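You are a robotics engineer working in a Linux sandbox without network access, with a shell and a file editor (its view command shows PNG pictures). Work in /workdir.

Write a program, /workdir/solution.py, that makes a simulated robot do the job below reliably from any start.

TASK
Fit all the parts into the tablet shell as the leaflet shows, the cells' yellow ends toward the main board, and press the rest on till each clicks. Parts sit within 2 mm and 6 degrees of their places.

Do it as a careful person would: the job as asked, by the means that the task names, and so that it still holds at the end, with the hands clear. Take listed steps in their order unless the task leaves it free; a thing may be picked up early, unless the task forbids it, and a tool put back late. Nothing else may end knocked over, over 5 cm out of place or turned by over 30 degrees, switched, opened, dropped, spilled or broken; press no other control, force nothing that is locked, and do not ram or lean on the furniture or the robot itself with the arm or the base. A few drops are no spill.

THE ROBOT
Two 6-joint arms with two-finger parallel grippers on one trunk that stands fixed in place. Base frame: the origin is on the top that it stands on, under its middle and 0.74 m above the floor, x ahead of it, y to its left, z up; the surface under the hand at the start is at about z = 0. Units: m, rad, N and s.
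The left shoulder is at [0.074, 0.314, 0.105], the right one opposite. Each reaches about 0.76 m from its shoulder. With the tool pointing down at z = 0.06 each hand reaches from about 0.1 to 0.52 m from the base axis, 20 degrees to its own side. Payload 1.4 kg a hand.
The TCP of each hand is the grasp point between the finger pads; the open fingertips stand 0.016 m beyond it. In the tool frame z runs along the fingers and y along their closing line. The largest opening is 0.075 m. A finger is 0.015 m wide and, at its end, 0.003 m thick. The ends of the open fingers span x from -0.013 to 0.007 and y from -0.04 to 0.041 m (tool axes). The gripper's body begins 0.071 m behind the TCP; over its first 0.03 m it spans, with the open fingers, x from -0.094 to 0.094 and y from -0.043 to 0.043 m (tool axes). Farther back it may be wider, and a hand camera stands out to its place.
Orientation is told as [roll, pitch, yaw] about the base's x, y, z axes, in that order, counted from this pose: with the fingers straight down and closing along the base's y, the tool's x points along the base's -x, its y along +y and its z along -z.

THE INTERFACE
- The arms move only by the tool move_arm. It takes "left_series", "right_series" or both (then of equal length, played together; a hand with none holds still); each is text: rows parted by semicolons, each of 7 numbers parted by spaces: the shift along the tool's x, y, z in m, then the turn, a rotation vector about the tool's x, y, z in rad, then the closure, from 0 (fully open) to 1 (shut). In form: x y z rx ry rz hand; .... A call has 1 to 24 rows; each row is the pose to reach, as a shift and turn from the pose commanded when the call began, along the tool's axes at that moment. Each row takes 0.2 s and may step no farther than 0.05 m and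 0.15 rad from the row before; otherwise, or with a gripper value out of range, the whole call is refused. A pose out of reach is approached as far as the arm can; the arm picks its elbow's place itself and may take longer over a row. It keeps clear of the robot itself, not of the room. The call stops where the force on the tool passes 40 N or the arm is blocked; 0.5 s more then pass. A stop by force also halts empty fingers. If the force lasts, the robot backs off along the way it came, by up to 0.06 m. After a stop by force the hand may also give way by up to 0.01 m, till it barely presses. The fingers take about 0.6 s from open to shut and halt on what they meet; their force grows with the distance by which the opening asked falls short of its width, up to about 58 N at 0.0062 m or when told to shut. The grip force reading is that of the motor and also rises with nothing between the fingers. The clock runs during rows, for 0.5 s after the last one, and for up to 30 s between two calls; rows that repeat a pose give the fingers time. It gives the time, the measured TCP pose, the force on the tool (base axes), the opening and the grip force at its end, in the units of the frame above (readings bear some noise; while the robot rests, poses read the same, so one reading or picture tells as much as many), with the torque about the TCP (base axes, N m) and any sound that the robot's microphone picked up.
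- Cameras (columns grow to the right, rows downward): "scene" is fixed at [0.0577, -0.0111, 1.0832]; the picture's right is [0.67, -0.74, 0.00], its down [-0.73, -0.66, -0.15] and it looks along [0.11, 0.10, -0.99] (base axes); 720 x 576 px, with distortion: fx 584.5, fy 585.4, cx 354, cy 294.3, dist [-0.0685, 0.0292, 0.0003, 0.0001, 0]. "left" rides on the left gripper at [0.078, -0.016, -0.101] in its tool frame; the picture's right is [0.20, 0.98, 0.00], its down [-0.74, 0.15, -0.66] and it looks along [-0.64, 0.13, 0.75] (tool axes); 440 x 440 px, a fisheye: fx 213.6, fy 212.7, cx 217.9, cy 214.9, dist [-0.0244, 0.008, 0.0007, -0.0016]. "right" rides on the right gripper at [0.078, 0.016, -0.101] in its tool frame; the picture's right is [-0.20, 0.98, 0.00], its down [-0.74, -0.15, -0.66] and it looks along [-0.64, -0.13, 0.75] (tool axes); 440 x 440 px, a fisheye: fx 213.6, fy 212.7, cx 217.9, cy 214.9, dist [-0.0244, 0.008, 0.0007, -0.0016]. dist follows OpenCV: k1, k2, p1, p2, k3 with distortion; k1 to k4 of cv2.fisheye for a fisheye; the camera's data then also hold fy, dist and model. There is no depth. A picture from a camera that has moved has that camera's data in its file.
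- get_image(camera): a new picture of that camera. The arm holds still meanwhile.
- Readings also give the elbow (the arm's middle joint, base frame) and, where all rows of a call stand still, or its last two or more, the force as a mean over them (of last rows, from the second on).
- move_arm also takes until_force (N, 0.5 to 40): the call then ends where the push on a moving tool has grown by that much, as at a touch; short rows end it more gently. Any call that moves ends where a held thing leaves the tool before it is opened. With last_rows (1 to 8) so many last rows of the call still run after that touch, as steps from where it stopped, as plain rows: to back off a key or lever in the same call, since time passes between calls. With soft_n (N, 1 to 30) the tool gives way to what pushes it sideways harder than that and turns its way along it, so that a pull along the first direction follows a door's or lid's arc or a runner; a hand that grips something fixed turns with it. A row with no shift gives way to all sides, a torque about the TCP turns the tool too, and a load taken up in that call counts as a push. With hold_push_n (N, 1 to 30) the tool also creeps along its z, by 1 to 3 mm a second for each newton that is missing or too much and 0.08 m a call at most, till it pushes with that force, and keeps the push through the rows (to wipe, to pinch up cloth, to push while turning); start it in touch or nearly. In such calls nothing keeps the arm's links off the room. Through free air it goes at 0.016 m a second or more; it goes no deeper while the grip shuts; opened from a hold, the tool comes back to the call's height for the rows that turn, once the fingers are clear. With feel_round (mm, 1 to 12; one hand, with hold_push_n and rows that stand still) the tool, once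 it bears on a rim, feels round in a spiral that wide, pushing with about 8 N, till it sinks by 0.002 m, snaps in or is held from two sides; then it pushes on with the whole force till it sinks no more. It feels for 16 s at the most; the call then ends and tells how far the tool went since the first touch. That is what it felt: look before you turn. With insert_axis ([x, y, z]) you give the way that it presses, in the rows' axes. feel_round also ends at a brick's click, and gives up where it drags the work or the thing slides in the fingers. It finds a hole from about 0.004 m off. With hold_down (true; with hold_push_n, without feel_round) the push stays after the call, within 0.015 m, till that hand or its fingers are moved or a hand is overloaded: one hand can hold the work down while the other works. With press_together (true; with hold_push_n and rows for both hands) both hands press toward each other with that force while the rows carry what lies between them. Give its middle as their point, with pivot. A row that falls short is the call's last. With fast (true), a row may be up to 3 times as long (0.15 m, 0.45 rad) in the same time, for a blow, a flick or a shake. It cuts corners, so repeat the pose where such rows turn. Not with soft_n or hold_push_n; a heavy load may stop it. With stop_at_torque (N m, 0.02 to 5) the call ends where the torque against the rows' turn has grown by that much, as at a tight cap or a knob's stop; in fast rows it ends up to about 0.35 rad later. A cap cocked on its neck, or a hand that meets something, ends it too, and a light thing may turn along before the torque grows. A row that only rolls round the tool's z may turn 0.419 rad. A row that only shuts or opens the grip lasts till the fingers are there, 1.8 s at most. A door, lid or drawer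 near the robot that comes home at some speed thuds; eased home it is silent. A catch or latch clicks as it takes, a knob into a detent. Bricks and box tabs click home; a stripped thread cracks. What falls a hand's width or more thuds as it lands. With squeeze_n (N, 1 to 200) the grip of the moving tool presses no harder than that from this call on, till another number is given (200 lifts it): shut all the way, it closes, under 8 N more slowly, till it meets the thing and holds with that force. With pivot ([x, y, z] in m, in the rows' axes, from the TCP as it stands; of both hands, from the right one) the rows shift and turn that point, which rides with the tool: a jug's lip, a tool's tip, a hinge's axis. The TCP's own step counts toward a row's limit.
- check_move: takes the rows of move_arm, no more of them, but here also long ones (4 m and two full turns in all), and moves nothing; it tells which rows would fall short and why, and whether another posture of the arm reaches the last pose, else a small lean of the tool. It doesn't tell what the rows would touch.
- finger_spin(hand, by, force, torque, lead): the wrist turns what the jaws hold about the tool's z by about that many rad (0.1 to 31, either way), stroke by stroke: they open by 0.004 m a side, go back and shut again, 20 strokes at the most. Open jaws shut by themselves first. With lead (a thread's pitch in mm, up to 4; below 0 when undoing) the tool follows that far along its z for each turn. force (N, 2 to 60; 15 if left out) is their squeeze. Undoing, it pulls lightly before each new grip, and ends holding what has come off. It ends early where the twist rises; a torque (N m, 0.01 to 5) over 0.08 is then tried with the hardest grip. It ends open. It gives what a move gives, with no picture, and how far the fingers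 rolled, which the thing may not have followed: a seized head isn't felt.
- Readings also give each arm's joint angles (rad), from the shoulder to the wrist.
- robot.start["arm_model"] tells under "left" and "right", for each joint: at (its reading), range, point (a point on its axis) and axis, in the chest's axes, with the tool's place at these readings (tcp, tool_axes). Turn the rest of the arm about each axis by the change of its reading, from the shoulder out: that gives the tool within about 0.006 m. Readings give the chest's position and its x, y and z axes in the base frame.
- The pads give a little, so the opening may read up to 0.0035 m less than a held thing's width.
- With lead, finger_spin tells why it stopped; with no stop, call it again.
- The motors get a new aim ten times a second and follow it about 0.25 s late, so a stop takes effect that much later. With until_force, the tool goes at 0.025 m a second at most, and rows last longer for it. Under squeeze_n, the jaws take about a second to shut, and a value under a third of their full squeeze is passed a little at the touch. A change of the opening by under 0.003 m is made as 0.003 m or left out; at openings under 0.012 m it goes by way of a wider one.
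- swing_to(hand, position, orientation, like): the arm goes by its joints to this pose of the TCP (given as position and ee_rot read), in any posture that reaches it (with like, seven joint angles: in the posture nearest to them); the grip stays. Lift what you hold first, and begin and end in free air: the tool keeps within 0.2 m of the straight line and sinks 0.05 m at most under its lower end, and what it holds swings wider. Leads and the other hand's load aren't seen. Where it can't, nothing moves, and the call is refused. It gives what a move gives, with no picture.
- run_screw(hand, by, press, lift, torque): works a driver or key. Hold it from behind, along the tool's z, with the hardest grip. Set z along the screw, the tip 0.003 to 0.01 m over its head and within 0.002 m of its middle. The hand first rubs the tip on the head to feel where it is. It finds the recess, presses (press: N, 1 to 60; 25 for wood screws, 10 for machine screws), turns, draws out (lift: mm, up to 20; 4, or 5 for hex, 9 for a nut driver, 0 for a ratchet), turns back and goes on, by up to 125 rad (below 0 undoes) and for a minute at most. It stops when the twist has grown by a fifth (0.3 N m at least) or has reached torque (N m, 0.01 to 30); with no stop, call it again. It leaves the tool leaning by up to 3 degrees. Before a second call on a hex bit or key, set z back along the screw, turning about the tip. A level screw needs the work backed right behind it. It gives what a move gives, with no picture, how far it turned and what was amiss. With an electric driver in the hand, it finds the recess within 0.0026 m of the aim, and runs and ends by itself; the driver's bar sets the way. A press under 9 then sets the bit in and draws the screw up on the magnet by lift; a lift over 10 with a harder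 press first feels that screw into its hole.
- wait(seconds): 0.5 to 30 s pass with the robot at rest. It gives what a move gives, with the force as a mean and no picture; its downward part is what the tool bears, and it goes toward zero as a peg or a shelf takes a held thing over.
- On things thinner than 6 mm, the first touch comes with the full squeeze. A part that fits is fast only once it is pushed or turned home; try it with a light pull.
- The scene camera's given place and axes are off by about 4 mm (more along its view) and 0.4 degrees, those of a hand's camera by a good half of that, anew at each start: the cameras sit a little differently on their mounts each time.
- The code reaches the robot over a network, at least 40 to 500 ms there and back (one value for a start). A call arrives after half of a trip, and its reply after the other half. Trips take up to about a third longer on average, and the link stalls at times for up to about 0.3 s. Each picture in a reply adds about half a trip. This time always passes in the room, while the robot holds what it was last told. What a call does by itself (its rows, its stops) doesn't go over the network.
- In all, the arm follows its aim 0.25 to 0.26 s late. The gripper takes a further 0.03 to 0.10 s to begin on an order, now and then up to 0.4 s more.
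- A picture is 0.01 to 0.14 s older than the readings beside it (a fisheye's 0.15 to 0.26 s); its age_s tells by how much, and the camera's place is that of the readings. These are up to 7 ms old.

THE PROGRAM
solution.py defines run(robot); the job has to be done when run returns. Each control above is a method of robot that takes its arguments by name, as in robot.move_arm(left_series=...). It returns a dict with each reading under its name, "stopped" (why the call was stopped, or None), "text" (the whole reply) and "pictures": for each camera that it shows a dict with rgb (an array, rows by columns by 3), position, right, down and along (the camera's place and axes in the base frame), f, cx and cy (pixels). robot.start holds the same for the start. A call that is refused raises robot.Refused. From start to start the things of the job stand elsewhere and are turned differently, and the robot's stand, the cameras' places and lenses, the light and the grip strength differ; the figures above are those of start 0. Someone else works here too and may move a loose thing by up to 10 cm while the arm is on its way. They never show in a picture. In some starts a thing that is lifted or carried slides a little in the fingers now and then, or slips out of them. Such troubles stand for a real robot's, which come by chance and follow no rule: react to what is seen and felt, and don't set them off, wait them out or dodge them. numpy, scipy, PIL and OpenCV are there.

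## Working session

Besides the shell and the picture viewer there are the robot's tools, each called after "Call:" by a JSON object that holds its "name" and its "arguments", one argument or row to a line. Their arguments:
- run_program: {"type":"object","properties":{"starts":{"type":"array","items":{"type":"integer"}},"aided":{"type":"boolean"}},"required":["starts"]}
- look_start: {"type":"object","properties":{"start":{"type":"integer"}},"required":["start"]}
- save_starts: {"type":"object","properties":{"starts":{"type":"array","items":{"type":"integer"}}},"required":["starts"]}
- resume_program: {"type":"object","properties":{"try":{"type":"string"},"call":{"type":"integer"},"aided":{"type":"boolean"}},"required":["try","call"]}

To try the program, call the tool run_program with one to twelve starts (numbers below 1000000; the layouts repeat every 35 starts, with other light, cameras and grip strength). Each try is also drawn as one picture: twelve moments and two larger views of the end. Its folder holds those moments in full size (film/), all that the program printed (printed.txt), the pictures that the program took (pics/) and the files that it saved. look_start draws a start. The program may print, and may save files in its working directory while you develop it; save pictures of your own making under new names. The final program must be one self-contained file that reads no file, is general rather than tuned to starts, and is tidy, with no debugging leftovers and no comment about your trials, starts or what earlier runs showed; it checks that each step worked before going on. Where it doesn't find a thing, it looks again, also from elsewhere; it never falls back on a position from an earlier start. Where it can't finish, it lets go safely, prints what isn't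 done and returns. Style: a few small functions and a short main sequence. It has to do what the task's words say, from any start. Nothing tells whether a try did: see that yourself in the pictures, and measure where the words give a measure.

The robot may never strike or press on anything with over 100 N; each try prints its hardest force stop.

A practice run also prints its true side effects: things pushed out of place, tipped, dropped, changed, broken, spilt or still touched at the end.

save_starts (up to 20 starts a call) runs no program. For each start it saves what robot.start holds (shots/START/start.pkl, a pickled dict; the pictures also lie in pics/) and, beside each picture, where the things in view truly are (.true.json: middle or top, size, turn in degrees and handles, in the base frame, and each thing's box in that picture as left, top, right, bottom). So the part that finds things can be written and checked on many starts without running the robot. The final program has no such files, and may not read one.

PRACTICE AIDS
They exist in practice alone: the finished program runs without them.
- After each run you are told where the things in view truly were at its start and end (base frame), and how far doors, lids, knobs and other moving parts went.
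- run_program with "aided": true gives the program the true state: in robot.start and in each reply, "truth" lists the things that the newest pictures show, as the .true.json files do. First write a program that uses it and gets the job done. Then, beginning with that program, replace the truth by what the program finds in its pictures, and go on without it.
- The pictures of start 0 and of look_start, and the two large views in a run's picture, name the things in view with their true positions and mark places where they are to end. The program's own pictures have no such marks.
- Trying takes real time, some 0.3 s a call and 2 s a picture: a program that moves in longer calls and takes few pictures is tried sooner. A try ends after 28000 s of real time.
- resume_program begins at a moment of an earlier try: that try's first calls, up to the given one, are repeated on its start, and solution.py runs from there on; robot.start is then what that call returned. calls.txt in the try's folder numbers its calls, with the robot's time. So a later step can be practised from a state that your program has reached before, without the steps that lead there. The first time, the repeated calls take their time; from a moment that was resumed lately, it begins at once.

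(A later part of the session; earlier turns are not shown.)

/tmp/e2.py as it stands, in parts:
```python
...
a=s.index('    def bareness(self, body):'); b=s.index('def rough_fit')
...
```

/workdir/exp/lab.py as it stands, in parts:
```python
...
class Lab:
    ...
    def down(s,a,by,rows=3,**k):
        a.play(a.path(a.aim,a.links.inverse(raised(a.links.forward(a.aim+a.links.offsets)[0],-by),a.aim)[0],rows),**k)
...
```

View /workdir/v/a.png

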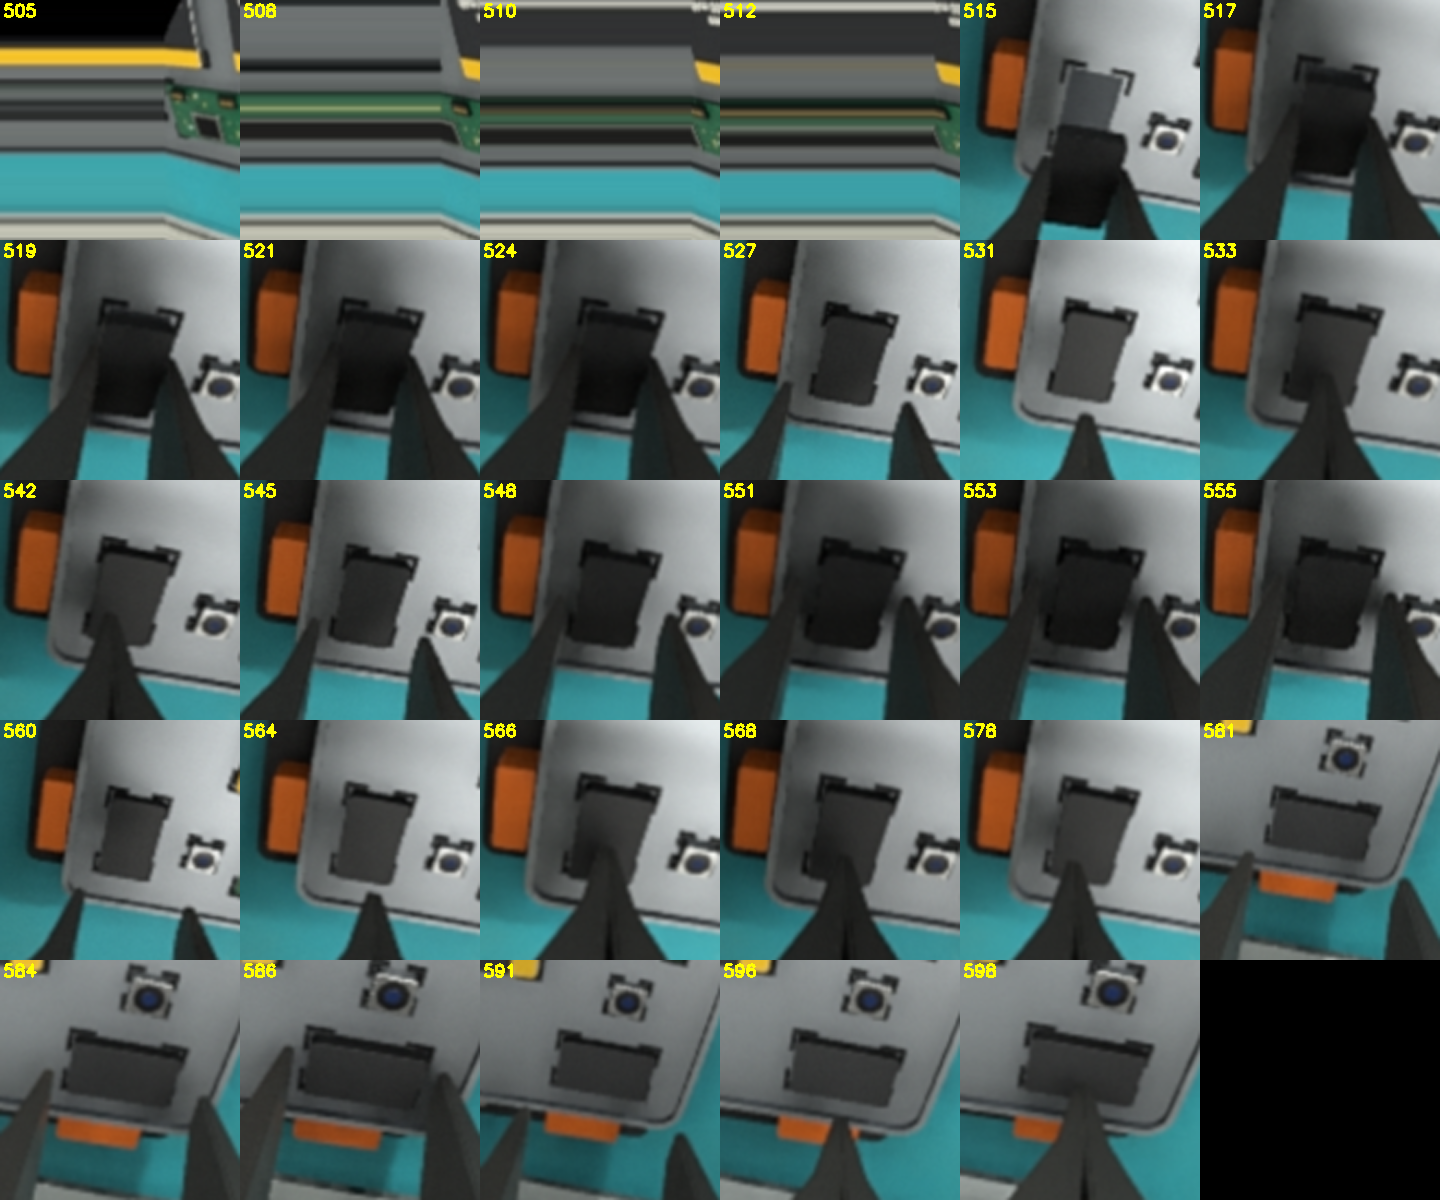

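```bash
cd /workdir && cat > dev/t160.py <<'EOF'
import sys, glob, cv2, numpy as np
# whole hand pictures: t160 DIR from to [size] [cols]
d=sys.argv[1]; a,b=int(sys.argv[2]),int(sys.argv[3]); S=int(sys.argv[4]) if len(sys.argv)>4 else 300; W=int(sys.argv[5]) if len(sys.argv)>5 else 5
fs=sorted((int(f.split('/')[-1].split('_')[0]),f) for f in glob.glob(d+'/pics/*.png'))
tiles=[]
for n,f in fs:
    if not a<=n<=b: continue
    im=cv2.imread(f)
    if 'scene' not in f: im=im[60:380,60:380]
    t=cv2.resize(im,(S,S),interpolation=cv2.INTER_AREA)
    cv2.putText(t,f.split('/')[-1][:-4],(3,16),0,.55,(0,255,255),2); tiles.append(t)
while len(tiles)%W: tiles.append(np.zeros_like(tiles[0]))
cv2.imwrite('/workdir/v/a.png',np.vstack([np.hstack(tiles[i:i+W]) for i in range(0,len(tiles),W)]))
print(len(tiles))
EOF
python3 dev/t160.py runs/061_start423 464 515
```

```text
20
```

View /workdir/v/a.png

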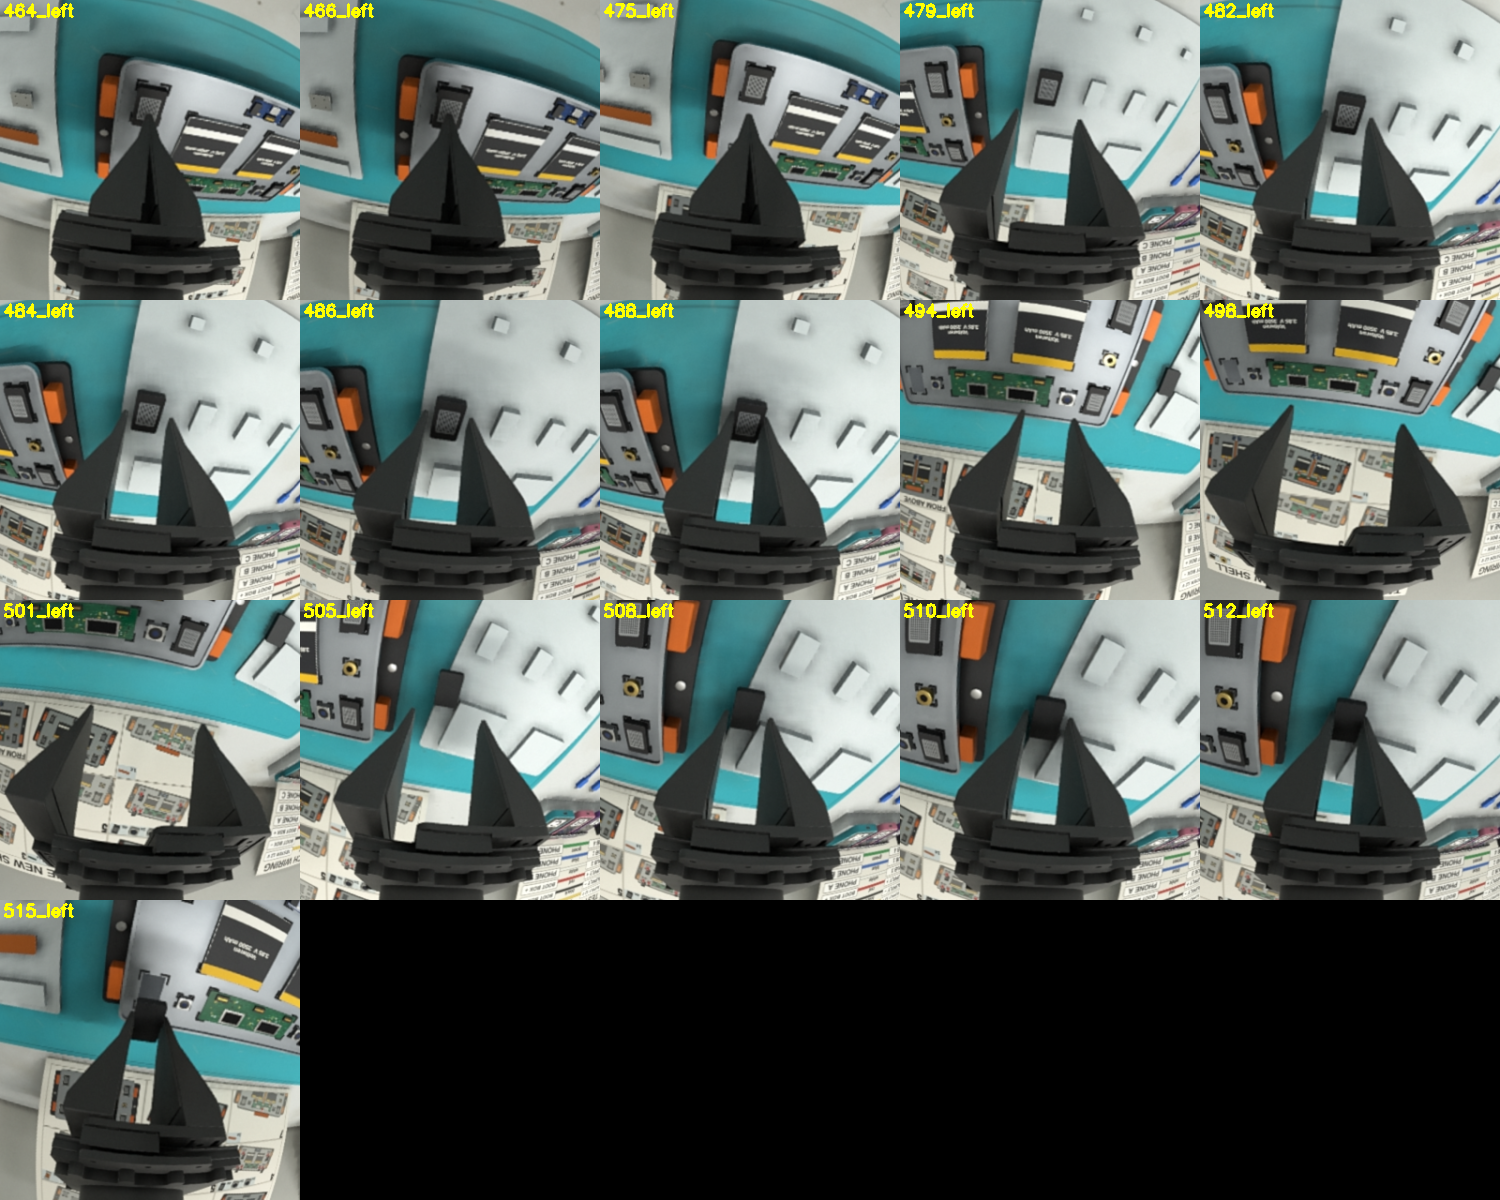

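```bash
cd /workdir && ls runs/061_start425/pics/*.png | sed 's/.*\///' | sort -n | awk -F_ '{printf "%s ", $1}' | cut -c700-2300; echo; python3 dev/t160.py runs/061_start425 640 720 240 6; cp v/a.png v/b.png
```

```text
 531 534 536 538 540 543 546 550 552 557 561 564 566 568 570 573 579 583 586 588 590 592 594 596 598 600 603 605 608 610 612 614 616 618 620 622 625 629 631 641 645 647 656 660 662 672 675 678 680 682 684 686 688 695 699 701 711 715 717 726 730 733 735 739 744 746 748 751 755 757 766 770 772 782 786 788 797 801 804 806 810 814 816 818 820 824 828 830 839 842 845 847 849 851 858 862 864 874 878 881 883 885 887 890 892 894 897 901 903 905 914 918 921 923 925 932 936 938 947 951 953 963 967 970 972 976 980 982 984 986 989 993 995 1004 1008 1010 1020 1024 1026 1035 1039 1042 1044 1046 1049 1051 1053 1055 1058 1062 1064 1074 1078 1080 1082 1091 1095 1097 1106 1110 1113 1115 1117 1121 1123 1125 1127 1129 1132 1136 1138 1147 1151 1153 1162 1165 1168 1170 1178 1182 1184 1193 1197 1199 1208 1212 1215 1217 1219 1222 1224 1226 1228 1230 1232 1234 1236 1239 1242 1246 1248 1257 1260 1263 1265 1272 1276 1278 1287 1291 1294 1296 1300 1305 1307 1309 1311 1313 1315 1318 1322 1324 1333 1337 1339 1341 1350 1353 1356 1358 1360 1367 1371 1374 1383 1387 1390 1392 1396 1400 1402 1404 1406 1408 1411 1415 1417 1419 1428 1431 1434 1436 1438 1446 1450 1452 1461 1465 1468 1470 1474 1478 1480 1482 1484 1487 1491 1493 1495 1504 1508 1510 1520 1524 1527 1529 1531 1534 1536 1538 1541 1545 1547 1556 1560 1562 1564 1566 1575 1579 1581 1590 1594 1597 1600 1602 1604 1607 1609 1611 1614 1618 1620 1629 1633 1635 1644 1648 1651 1653 1655 1658 1660 1662 1665 1669 1671 1680 1684 1687 1689 1691 1698 1702 1704 1706 1715 1719 1721 1730 

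24
```

View /workdir/v/b.png

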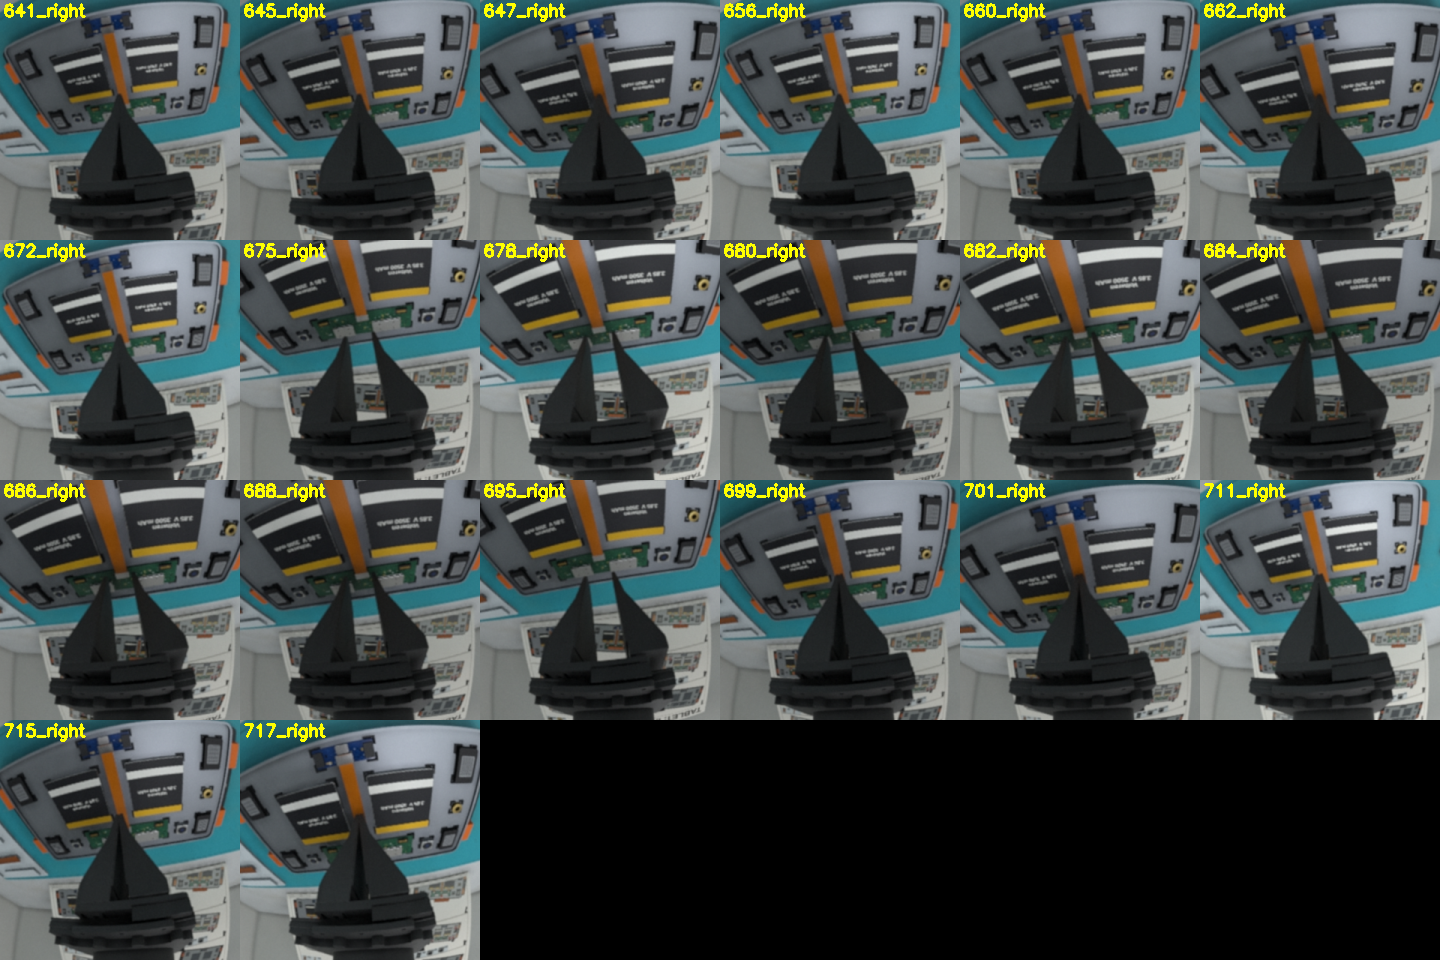

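```bash
cd /workdir; diff -r bak/src_ctx15c_flip bak/src_ctx16_v1 | head -300
```

```text
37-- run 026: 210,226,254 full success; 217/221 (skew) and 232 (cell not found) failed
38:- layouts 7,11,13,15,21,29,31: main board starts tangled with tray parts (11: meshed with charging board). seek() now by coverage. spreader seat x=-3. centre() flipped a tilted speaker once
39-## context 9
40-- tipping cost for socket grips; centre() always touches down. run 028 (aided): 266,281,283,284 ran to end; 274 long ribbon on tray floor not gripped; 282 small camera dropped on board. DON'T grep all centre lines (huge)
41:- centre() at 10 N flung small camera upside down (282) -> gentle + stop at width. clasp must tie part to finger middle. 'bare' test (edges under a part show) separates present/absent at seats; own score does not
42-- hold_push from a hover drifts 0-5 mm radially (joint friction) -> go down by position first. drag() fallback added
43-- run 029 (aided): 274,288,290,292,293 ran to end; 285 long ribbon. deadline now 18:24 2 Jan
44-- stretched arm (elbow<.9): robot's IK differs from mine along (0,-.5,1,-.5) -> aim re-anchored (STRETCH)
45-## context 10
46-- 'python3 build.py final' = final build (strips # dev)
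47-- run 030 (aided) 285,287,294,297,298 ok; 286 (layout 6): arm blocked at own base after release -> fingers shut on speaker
--
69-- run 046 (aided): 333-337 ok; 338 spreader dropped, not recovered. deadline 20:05
70:- stretched arm: command noise (per call) along STRETCH flips J2 direction -> testing 'hop' (exp/hop.py); slips cluster by start (scripted)
71-## context 14
72-- re-anchor only J3<.55; late() ignores STRETCH
73-- run 048 (aided): 339-342,373 ran to end; 343 main board not found
74:- 048/343: board slipped, landed upside down (not recovered). run 049 (aided): 344-349,351,352 all ran to end
75-- hidden starts are probably unseen layouts -> priority: generalisation (synthetic layouts offline), not layout 11
76-- exp/mix.py (build.py exp/main.py exp/mix.py): robot re-scatters loose parts, fresh Bench each cycle, last cycle = full job
77-- run 050 (mix, aided): 355 ok; 354 last cycle: short can ended 8 mm off at z .022
78-- part.last is a pose (heading anchor); push force capped by lean
79-- run 051 (mix, aided): 358 ok; 356 small camera, 357 short ribbon (60 N stop), 359 short can failed in last cycle
80-## context 15
--
diff -r bak/src_ctx15c_flip/p1_geometry.py bak/src_ctx16_v1/p1_geometry.py
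87,88c87
<         solid.corners, solid.edges = apply(pose, self.corners), apply(pose, self.edges)
<         solid.offsets = self.offsets + self.normals @ pose[:3, 3]
---
>         solid.corners, solid.offsets = apply(pose, self.corners), self.offsets + self.normals @ pose[:3, 3]
diff -r bak/src_ctx15c_flip/p2_shapes.py bak/src_ctx16_v1/p2_shapes.py
35d34
< TUMBLING = 'main board', 'charging board', 'cell', 'motor', 'large camera', 'small camera'
105,111d103
< 
< 
< def back_shape(name):
<     """The plain back of a part that lies on its face, and where it can be gripped."""
<     body, top, (x, y) = SHAPES[name][0], max(solid.offsets[0] for solid in SHAPES[name]), extent(name)
<     handles = [(s * x, 0, 0, 2 * y, top / MM, -9) for s in (0, -.4, .4)] + [(0, 0, 1, 2 * x, top / MM, -9)] * int(x < 30)
<     return [body.moved(flat(z=top - body.offsets[0]))], handles
diff -r bak/src_ctx15c_flip/p5_arm.py bak/src_ctx16_v1/p5_arm.py
226c226
<             self.barred.append(postures[-1])
---
>             self.barred.append(self.links.inverse(goal)[0])
diff -r bak/src_ctx15c_flip/p6_bench.py bak/src_ctx16_v1/p6_bench.py
18c18
<         self.name, self.found, self.lifted, self.seat = name, False, False, None
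---
>         self.name, self.found, self.seat = name, False, None
21a22
>         self.faint = .15 if name in SHINY else .3
23,28d23
<         self.turn(False)
< 
<     def turn(self, overturned):
<         """Suppose that it lies on its face, or as it should."""
<         self.overturned, self.faint = overturned, .6 if overturned else .15 if self.name in SHINY else .3
<         self.solids, self.handles = back_shape(self.name) if overturned else (SHAPES[self.name], HANDLES.get(self.name))
255c250
<             note('found', thing.name, 'BACK' * thing.overturned, 'score %.2f' % best[0], thing.place() * 1e3, np.degrees(heading(thing.pose())))  # dev
---
>             note('found', thing.name, 'score %.2f' % best[0], thing.place() * 1e3, np.degrees(heading(thing.pose())))  # dev
304,307c299,300
<                 for overturned in (False, True)[:1 + (k > 2 and thing.lifted and thing.name in TUMBLING)]:
<                     if not thing.found:
<                         thing.turn(overturned)
<                         self.find(thing, view, *area, np.clip(FOUND + .05 - k / 100, .35, FOUND) + .2 * overturned)
---
>                 if not thing.found:
>                     self.find(thing, view, *area, np.clip(FOUND + .05 - k / 100, .35, FOUND))
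diff -r bak/src_ctx15c_flip/p7_plan.py bak/src_ctx16_v1/p7_plan.py
9c9,10
< GAP, EDGE, TIPPING = .0035, .005, 1.95
---
> GAP, EDGE = .0035, .005
> REFUSALS = 30
10a12
> NO_WAY = Way(np.inf, *[None] * 6)
49c51
<     ways = itertools.product(enumerate(part.handles), (0, 2), np.arange(-6, 7) / 10, (0, -.15, .15))
---
>     ways = itertools.product(enumerate(HANDLES[part.name]), (0, 2), np.arange(-6, 7) / 10, (0, -.15, .15))
82c84
<     while True:
---
>     for _ in range(REFUSALS):
88c90
<             return None, None
---
>             break
90a93
>     return None, None
125c128
<     shell, seats, ways = bench.shell.pose(), free_seats(bench, part), [Way(np.inf, *[None] * 6)]
---
>     shell, seats, ways = bench.shell.pose(), free_seats(bench, part), [NO_WAY]
148,163d150
< def righting(bench, part):
<     """The cheapest way to take a part that lies on its face and tip it past the upright, as low as the hand allows."""
<     poses, widths, shallow, marks, costs = grips(bench, part, part.pose())
<     here, ways = part.seen_from(bench.shell)[:2, 3], [Way(np.inf, *[None] * 6)]
<     spots = np.array([flat(*here, 0, yaw) for yaw in np.arange(8) * np.pi / 4] + resting_spots(bench, part))
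<     for arm, side in itertools.product(bench.arms, BOTH):
<         tipped = poses @ frame(turn=(0, side * TIPPING, 0))
<         tipped[:, :3, 3] = np.outer(.035 + (BULK[:4] - tipped[:, 2, :3] @ HULL[:, :3].T).max(1), (0, 0, 1))
<         pick = costs + strain(bench, arm, part.pose() @ poses) + 110 * (tipped[:, 2, 3] - .1)
<         for k in np.argsort(pick)[:4]:
<             total = pick[k] + strain(bench, arm, bench.shell.pose() @ spots @ tipped[k]) + 4 * (np.arange(len(spots)) < 8)
<             target = spots[total.argmin()] @ tipped[k] @ inv(poses[k])
<             ways.append(Way(total.min(), arm, poses[k], widths[k], shallow[k], marks[k], target))
<     return min(ways, key=lambda way: way.cost)
< 
< 
166,167c153,154
<     while True:
<         way = righting(bench, part) if part.overturned else cheapest(bench, part)
---
>     for _ in range(REFUSALS):
>         way = cheapest(bench, part)
171a159
>     return NO_WAY
diff -r bak/src_ctx15c_flip/p8_job.py bak/src_ctx16_v1/p8_job.py
108d107
<         part.lifted = True
154,162d152
< def tip_over(bench, part, way):
<     """Turn the held part more than half way over above its target and let it topple the rest."""
<     way.arm.rise(.05)
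<     way.arm.travel(bench.shell.pose() @ way.target @ way.grip)
<     note('   tipped', part.place() * 1e3, part.pose()[2, 2], way.arm.links.angles)  # dev
<     part.last = flat(*part.place()[:2])
<     way.arm.grip(min(OPEN, way.width + .02))
< 
< 
219,221d208
<     if part.overturned:
<         tip_over(bench, part, way)
<         return False
234c221
<     for seat in free_seats(bench, part) if part.found and not part.overturned else []:
---
>     for seat in free_seats(bench, part) if part.found else []:
```

```bash
cd /workdir && python3 dev/t160.py runs/061_start425 557 631 240 6; cp v/a.png v/b.png
```

```text
30
```

View /workdir/v/b.png

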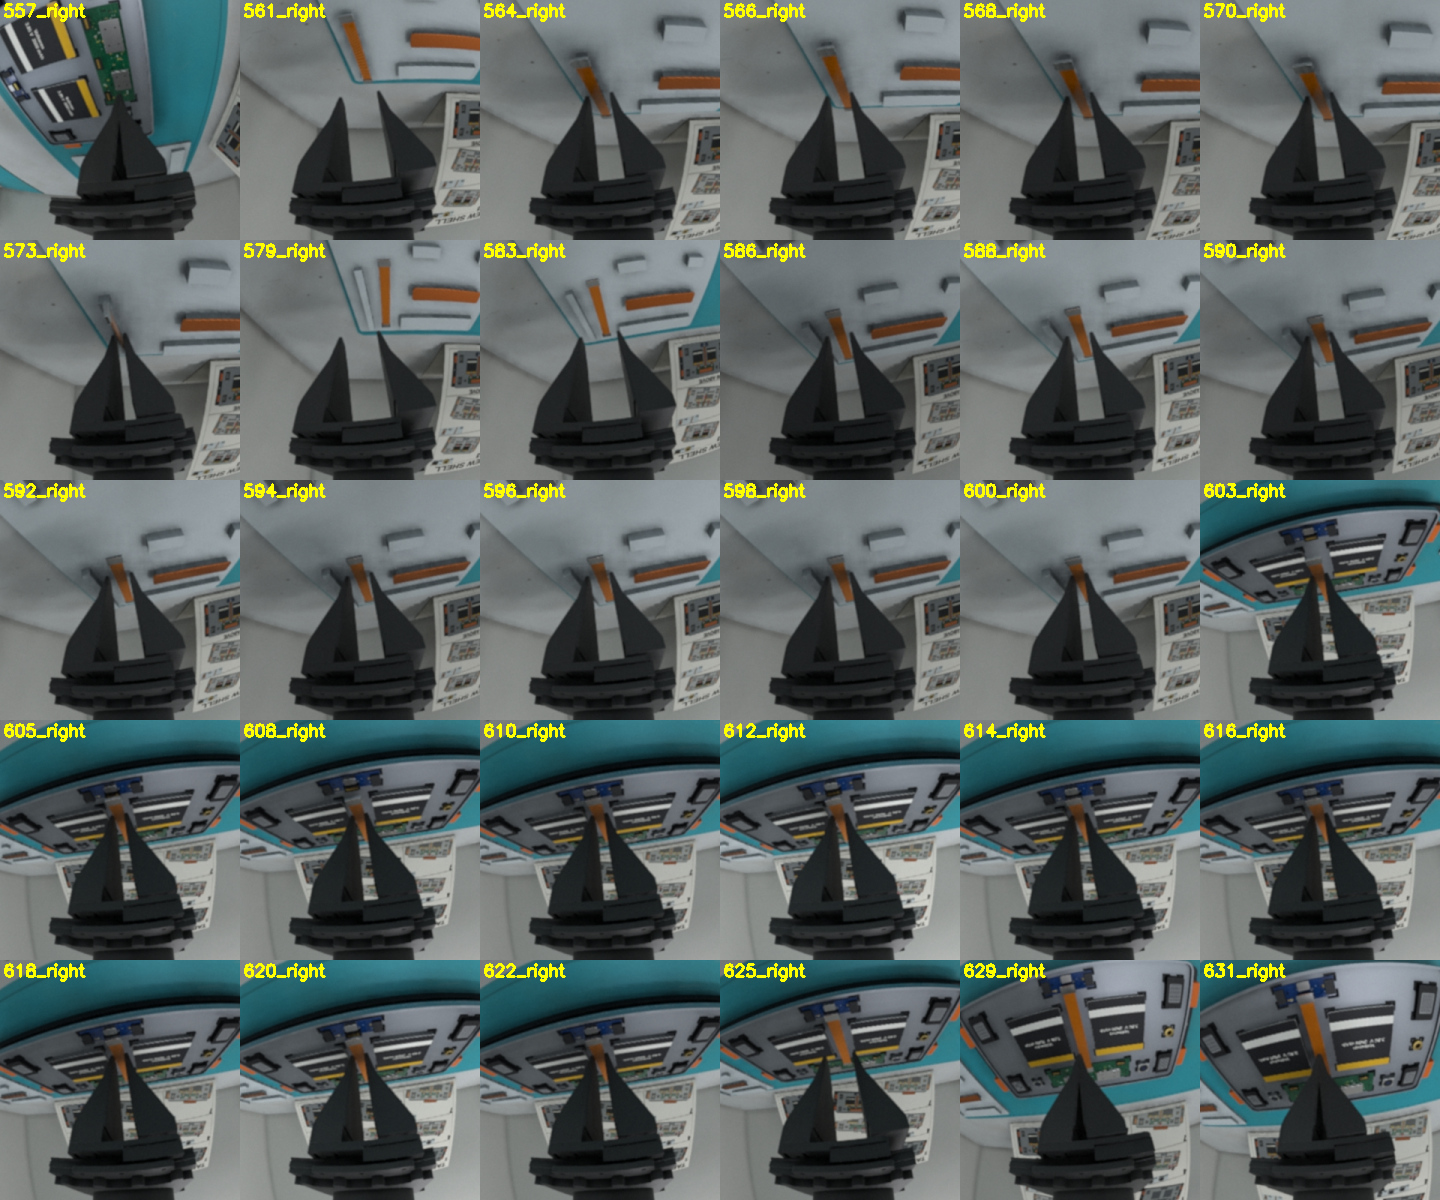

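```bash
cd /workdir
cat src/p6_bench.py
```

```text
# ---------------------------------------------------------------- what lies where

FOUND = .5
NEARBY, EVERYWHERE = .11, .7
FOOT = .036, .1
EYE, SIGHT = np.array([.078, 0, -.118]), np.array([(-.65, 0, .76), (-.76, 0, -.65)])


class Unfinished(Exception):
    pass


class Thing(Body):
    def __init__(self, world, name):
        super().__init__(world, None, np.eye(4), [0] * 6, SHAPES[name])
        self.name, self.found, self.seat = name, False, None
        self.failed, self.decoys, self.leads = [], [], []
        self.corners = np.concatenate([solid.corners for solid in self.solids])
        self.radius = norm(self.corners[:, :2], axis=1).max()
        self.faint = .15 if name in SHINY else .3
        self.basis = np.diag([1, 1, 1, 1, 1, name != 'motor'])

    def place(self):
        return self.pose()[:3, 3]

    def underside(self, share=1, count=11):
        ticks = np.linspace(-share, share, count)
        return self.corners.max(0) * list(itertools.product(ticks, ticks, [0]))


def headroom(points, things, margin=0):
    """How far each point can sink till it meets the table or one of the things."""
    room = points[..., 2].copy()
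    for thing in things:
        pose = thing.pose()
        near = norm(points[..., :2] - pose[:2, 3], axis=-1) < thing.radius + margin
        for solid in thing.solids if near.any() else []:
            normals = solid.normals @ pose[:3, :3].T
            gap = (points[near] - pose[:3, 3]) @ normals.T - solid.offsets - margin * (abs(normals[:, 2]) < .7)
            up = normals[:, 2] >= 0
            meets = gap / (normals[:, 2] + np.where(up, 1e-6, -1e-6))
            enter, leave = meets[:, up].max(1), meets[:, ~up].min(1)
            room[near] = np.minimum(room[near], np.where(enter <= leave, enter, np.inf))
    return room


class Bench:
    """The arms, the shell, the trays and the parts, and the ways to find and follow them."""

    def __init__(self, robot):
        self.robot, self.world, self.sounds = robot, World(), []
        self.arms = [Arm(robot, self.world, side, self.sounds) for side in ('left', 'right')]
        self.camera = Camera(self.world, None, camera_pose(robot.start['pictures']['scene']), [4, 4, 6, 7, 7, 7])
        self.shell, self.trays = Thing(self.world, 'shell'), [Thing(self.world, name) for name in STANDS]
        self.shell.local, self.parts = flat(.3, .1, 0, -np.pi / 2), []
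        for tray in self.trays:
            for name, x, y, yaw in STANDS[tray.name]:
                self.parts.append(Thing(self.world, name))
                if name not in STREWN:
                    self.parts[-1].put(tray, flat(x * MM, y * MM, .012, np.radians(yaw)), [.4, .4, .1, 2, 2, 10])

    def known(self, but=None):
        return [thing for thing in [self.shell, *self.trays, *self.parts] if thing.found and thing is not but]

    def around(self, view):
        """The known things that are near enough to count in a picture, and the fingers."""
        eye = view.camera.pose()[:3, 3]
        things = [thing for thing in self.known() if norm(thing.place()[:2] - eye[:2]) < thing.radius + 1.3 * eye[2]]
        return things + sum([arm.fingers for arm in self.arms if arm.camera is view.camera], [])

    def track(self, view, but):
        """Fit the known things, but some, to a picture; gives the shell or tray that fills most of it if that doesn't match."""
        things, saved, fits = self.around(view), self.world.save(), []
        wanted = [thing for thing in things if thing not in but and thing.parent not in but[1:]]
        for rough, stages in (1, STAGES[1:]), (1, STAGES), (3, STAGES[1:]):
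            sketch = fit(self.world, view, things, wanted, rough, stages)
            if sketch is None:
                return None
            fits.append((sketch.support(*wanted)[0], sketch, self.world.save()))
            self.world.restore(saved)
            if fits[-1][0] > .78:
                break
        _, sketch, fitted = max(fits, key=lambda found: found[0])
        share, points, stand = max([(*sketch.support(stand), stand) for stand in [self.shell, *self.trays]], key=lambda mark: mark[1])
        self.world.restore(fitted)  # dev
        record('track', view, sketch, stand.name, share, points)  # dev
        self.world.restore(saved)  # dev
        if share < .4 and points > 80:
            return stand
        self.world.restore(fitted)
        view.known = sketch

    def orient(self, view, part=None, steady=False):
        """Place a picture among the known things, searching for one that is not where it should be; false if it is needed and not found.

        The part in question counts among them only if it is steady."""
        doubtful = None if steady else part
        stand = self.track(view, [doubtful])
        if not stand:
            return True
        before = self.world.save()
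        if not self.find(stand, view, stand.place(), .14):
            below = norm(stand.place()[:2] - view.camera.pose()[:2, 3]) < stand.radius + .06
            needed = stand is self.shell and below or part and stand is part.parent
            return not needed and not self.track(view, [doubtful, stand])
        pose, moved = stand.seen_from(view.camera), self.world.save()
        self.world.restore(before)
        if not self.world.tie(stand, view.camera, pose, [3, 3, 3, 15, 15, 15]):
            note('   moved', stand.name)  # dev
            self.world.restore(moved)
        return not self.track(view, [doubtful])

    def match(self, view, thing, rough):
        """Fit one thing, with what it carries, to a picture.

        Tells how well it is seen, at how many points, and how much that counts where it wasn't known to lie."""
        things = self.around(view)
        things += [thing] * (thing not in things)
        wanted = [other for other in things if other is thing or other.parent is thing]
        sketch = fit(self.world, view, things, wanted, rough)
        share, points = sketch.support(*wanted) if sketch else (0, 0)
        (likeness, visible), weight = sketch.likeness(thing) if points else (0, 0), 1
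        if points and thing in self.parts:
            weight = min(1, .25 + visible) ** 2 * min(1, points / 20) * (sketch.novelty(thing, view.known) if view.known else 1)
        elif points:
            weight = min(1, points / 250)
        record('match', view, sketch, thing.name, share, points, likeness, weight, *thing.place()[:2] * 1e3)  # dev
        return share * likeness, points, weight

    def bareness(self, view, part):
        """How far the known things under a part show in a picture all the same."""
        others = [thing for thing in self.around(view) if thing is not part]
        sketch = Sketch(view, others)
        if not sketch.trace(others):
            return 0
        sketch.compare(2, .25)
        sketch.pull(np.zeros(len(sketch.points)), .5)
        view.known = sketch
        return sketch.bareness(part)

    def look(self, arm, part, slack=None, steady=False, blind=False):
        """Follow the hand and a part in a new picture; tells how well the part is seen, below 0 if nothing fits.

        A part that matches clearly better within the slack around its place is taken to have moved;
        one whose place shows bare is lost.
        A blind look follows the hand alone."""
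        view = arm.view()
        if not self.orient(view, part, steady):
            arm.rest()
            return -1
        if blind:
            return 0
        before = self.world.save()
        score, points, _ = self.match(view, part, 0)
        best, bar = self.world.save(), score + 2 / np.sqrt(points + 40)
        for _ in range(2):
            if slack and bar < .85:
                self.world.restore(before)
                part.loosen(slack)
                other = self.match(view, part, 2)[0]
                if other > bar:
                    note('   shifted', twist(inv(before[1][self.world.bodies.index(part)]['local']) @ part.local) * 1e3)  # dev
                    score, bar, best = other, other, self.world.save()
        if slack and score < .8 and part.parent is not arm.tool:
            self.world.restore(best)
            if self.bareness(view, part) > max(.7, score + .2):
                note('   bare', score)  # dev
                self.world.restore(before)
                part.found = False
                return self.find(part, view, part.place(), .04)
            self.world.restore(before)
            other = score < .7 and self.find(part, view, part.place(), .04, max(FOUND, bar))
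            if other:
                return other
        self.world.restore(best)
        return score

    def lay(self, thing, pose, eye):
        """Suppose a thing at a level pose, slid along the line of sight till it rests on what is known."""
        thing.found = True
        if thing not in self.parts:
            thing.put(None, pose, [15, 15, .5, 3, 3, 80])
            for part in self.parts:
                part.found |= part.parent is thing
            return
        guess = pose[:3, 3].copy()
        for _ in range(2):
            height = np.percentile(self.ground(thing, pose, .8)[1], 70)
            pose = frame(guess + (eye - guess) * (height - guess[2]) / (eye[2] - guess[2]), pose[:3, :3])
        thing.put(None, pose, [6, 6, 3, 90, 90, 100])

    def ground(self, part, pose, share):
        """Points on that share of a part's underside, and the height of what is known to lie below them."""
        footprint = part.underside(share)
        points = apply(pose, footprint)
        return footprint, points[:, 2] - headroom(points, self.known(part))

    def settle(self, part):
        """Suppose a part tilted as it would come to rest on what is under it."""
        x, y, _ = part.place()
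        level = flat(x, y, 0, heading(part.pose()))
        footprint, height = self.ground(part, level, 1)
        plane = optimize.linprog([1, 0, 0], -np.c_[np.ones(len(height)), footprint[:, :2]], -height, bounds=(None, None)).x
        pitch, roll = np.arcsin(np.clip(plane[1:], -.7, .7))
        part.put(None, level @ frame((0, 0, plane[0]), (roll, -pitch, 0)), [3, 3, 1.5, 50, 50, 60])

    def allowed(self, thing, place):
        """False for places off the table, on an arm's foot or the leaflet, or taken by a like part."""
        if not self.shell.found:
            return .1 < place[0] < .5
        if any((abs(place[:2] - arm.links.base[:2]) < FOOT).all() for arm in self.arms):
            return False
        x, y, _ = apply(inv(self.shell.pose()), place)
        twins = [other for other in self.known(thing) if other.name == thing.name]
        left, far = (-.58, .17 if -.24 < x < .31 else .3) if thing.name in (*STREWN, *STANDS) else (-.42, .15)
        return (-.36 < y < far and left < x < .52
                and all(norm(twin.place()[:2] - place[:2]) > .8 * twin.corners.max(0)[:2].min() for twin in twins))

    def find(self, thing, view, centre, reach, bar=FOUND):
        """Search a picture for a thing within reach of a place; tells how well it is seen, 0 if not above the bar."""
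        eye, saved, best = view.camera.pose()[:3, 3], self.world.save(), (bar, None)
        if thing in self.parts:
            pitch, span = max(eye[2] / view.focal, thing.radius / 18), np.pi / SYMMETRY.get(thing.name, 2)
            guesses = search(view, thing.solids, centre, reach, pitch, .012, heading(thing.pose()) + np.array([-span, span]))
        else:
            load = [solid.moved(part.local) for part in self.parts if part.parent is thing for solid in part.solids]
            pitch = .007 if thing is self.shell else .004
            guesses = search(view, thing.solids + load, centre, reach, pitch, 0, (-2.5, -.6))
        guesses = [pose for _, pose in guesses if abs(pose[:2, 3] - centre[:2]).max() < reach + .01 and self.allowed(thing, pose[:3, 3])]
        for pose in guesses[:6] if thing in self.parts else guesses[:2] * 3:
            self.lay(thing, pose, eye)
            score, _, weight = self.match(view, thing, 2)
            if score > FOUND and weight > .2:
                thing.leads.append(thing.place())
            score *= weight * .75 ** sum(norm(decoy - thing.place()) < thing.radius for decoy in thing.decoys)
            if score > best[0]:
                best = score, self.world.save()
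            self.world.restore(saved)
        if best[1] and thing in self.parts:
            self.world.restore(best[1])
            self.settle(thing)
            score, _, weight = self.match(view, thing, 1)
            if score * weight > .95 * best[0]:
                best = score * weight, self.world.save()
                note('   settled', thing.pose()[2, :2] * 1e3)  # dev
        if best[1]:
            self.world.restore(best[1])
            note('found', thing.name, 'score %.2f' % best[0], thing.place() * 1e3, np.degrees(heading(thing.pose())))  # dev
        return best[0] if best[1] else 0

    def use(self, arm):
        self.arms[1 - self.arms.index(arm)].park(True)
        arm.park(False)
        return arm

    def overlook(self, spots, weights, sharp):
        """A picture that shows much of these spots, best from within a distance, and how well it shows each."""
        places = RANDOM.normal(RANDOM.choice(spots, 800, p=weights / weights.sum()), .06)
        poses = np.array([flat(x if self.shell.found else min(x, .33), y, z, yaw) @ frame(turn=(0, lean, 0)) @ DOWN for (x, y, _), z, yaw, lean
                          in zip(places, *RANDOM.uniform((.06, -2.5, -.4), (.15, 2.5, 0), (800, 3)).T)])
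        sights = (spots - poses[:, None, :3, 3]) @ poses[:, :3, :3] - EYE
        ahead, down = np.moveaxis(unit(sights) @ SIGHT.T, -1, 0)
        shown = (ahead > .68) * (down < -.22) * np.minimum(1, sharp / norm(sights, axis=-1)) ** 4
        arm, k = choose(self, poses, -3 * np.log(shown @ weights + 1e-9), 2.5)
        if arm is None:
            return self.scene(), 0
        arm.opening = OPEN
        arm.travel(poses[k])
        return arm.view(), shown[k]

    def scene(self):
        return View(self.robot.get_image(camera='scene')['pictures']['scene'], self.camera)

    def seek(self, things, place, reach):
        """Look around a place, ever farther and from other sides, till all these things are found.

        A good match that was too much hidden to count is followed up from close by."""
        grid = itertools.product(np.arange(0, .56, .025), np.arange(-.9, .7, .025), [.01])
        spots = np.array([spot for spot in grid if self.allowed(things[0], spot)])
        unseen, size, distance = 1, min(thing.radius for thing in things), norm(spots - place, axis=1)
        followed = []
        for thing in things:
            thing.leads.clear()
        for k in range(35):
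            weights = unseen * ((distance < reach + .03) / (1 + (distance / reach) ** 2) ** 3 + 1e-12)
            leads = [lead for thing in things if not thing.found for lead in thing.leads
                     if self.allowed(thing, lead) and all(norm(lead - other) > .015 for other in followed)]
            if leads and k % 3:
                followed.append(leads[-1])
                note('   lead', leads[-1] * 1e3)  # dev
                view, shown = self.overlook(np.array(leads[-1:]), np.ones(1), .17)[0], 0
            else:
                view, shown = (self.scene(), 0) if k % 6 == 0 and size > .04 else self.overlook(spots, weights, .17 + 3 * size)
            eye, unseen = view.camera.pose()[:3, 3], unseen * (1 - .85 * shown)
            area = min((place, reach), (eye, 1.3 * eye[2]), key=lambda area: area[1])
            for thing in things if self.orient(view) else []:
                if not thing.found:
                    self.find(thing, view, *area, np.clip(FOUND + .05 - k / 100, .35, FOUND))
            if all(thing.found for thing in things):
                return
            reach = min(1.15 * reach, EVERYWHERE if size > .04 else 1.4 * NEARBY)
        raise Unfinished(f'the {next(thing.name for thing in things if not thing.found)} is not found')

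    def survey(self):
        for arm in self.arms:
            arm.sync()
            fit(self.world, arm.view(), arm.fingers, arm.fingers)
        self.seek([self.shell], np.array([.28, -.15, 0]), .4)
        self.orient(self.scene())
        note('scene', self.shell.place() * 1e3, np.degrees(heading(self.shell.pose())))  # dev
        self.seek(self.trays + [part for part in self.parts if not part.parent], self.shell.place(), EVERYWHERE)
```

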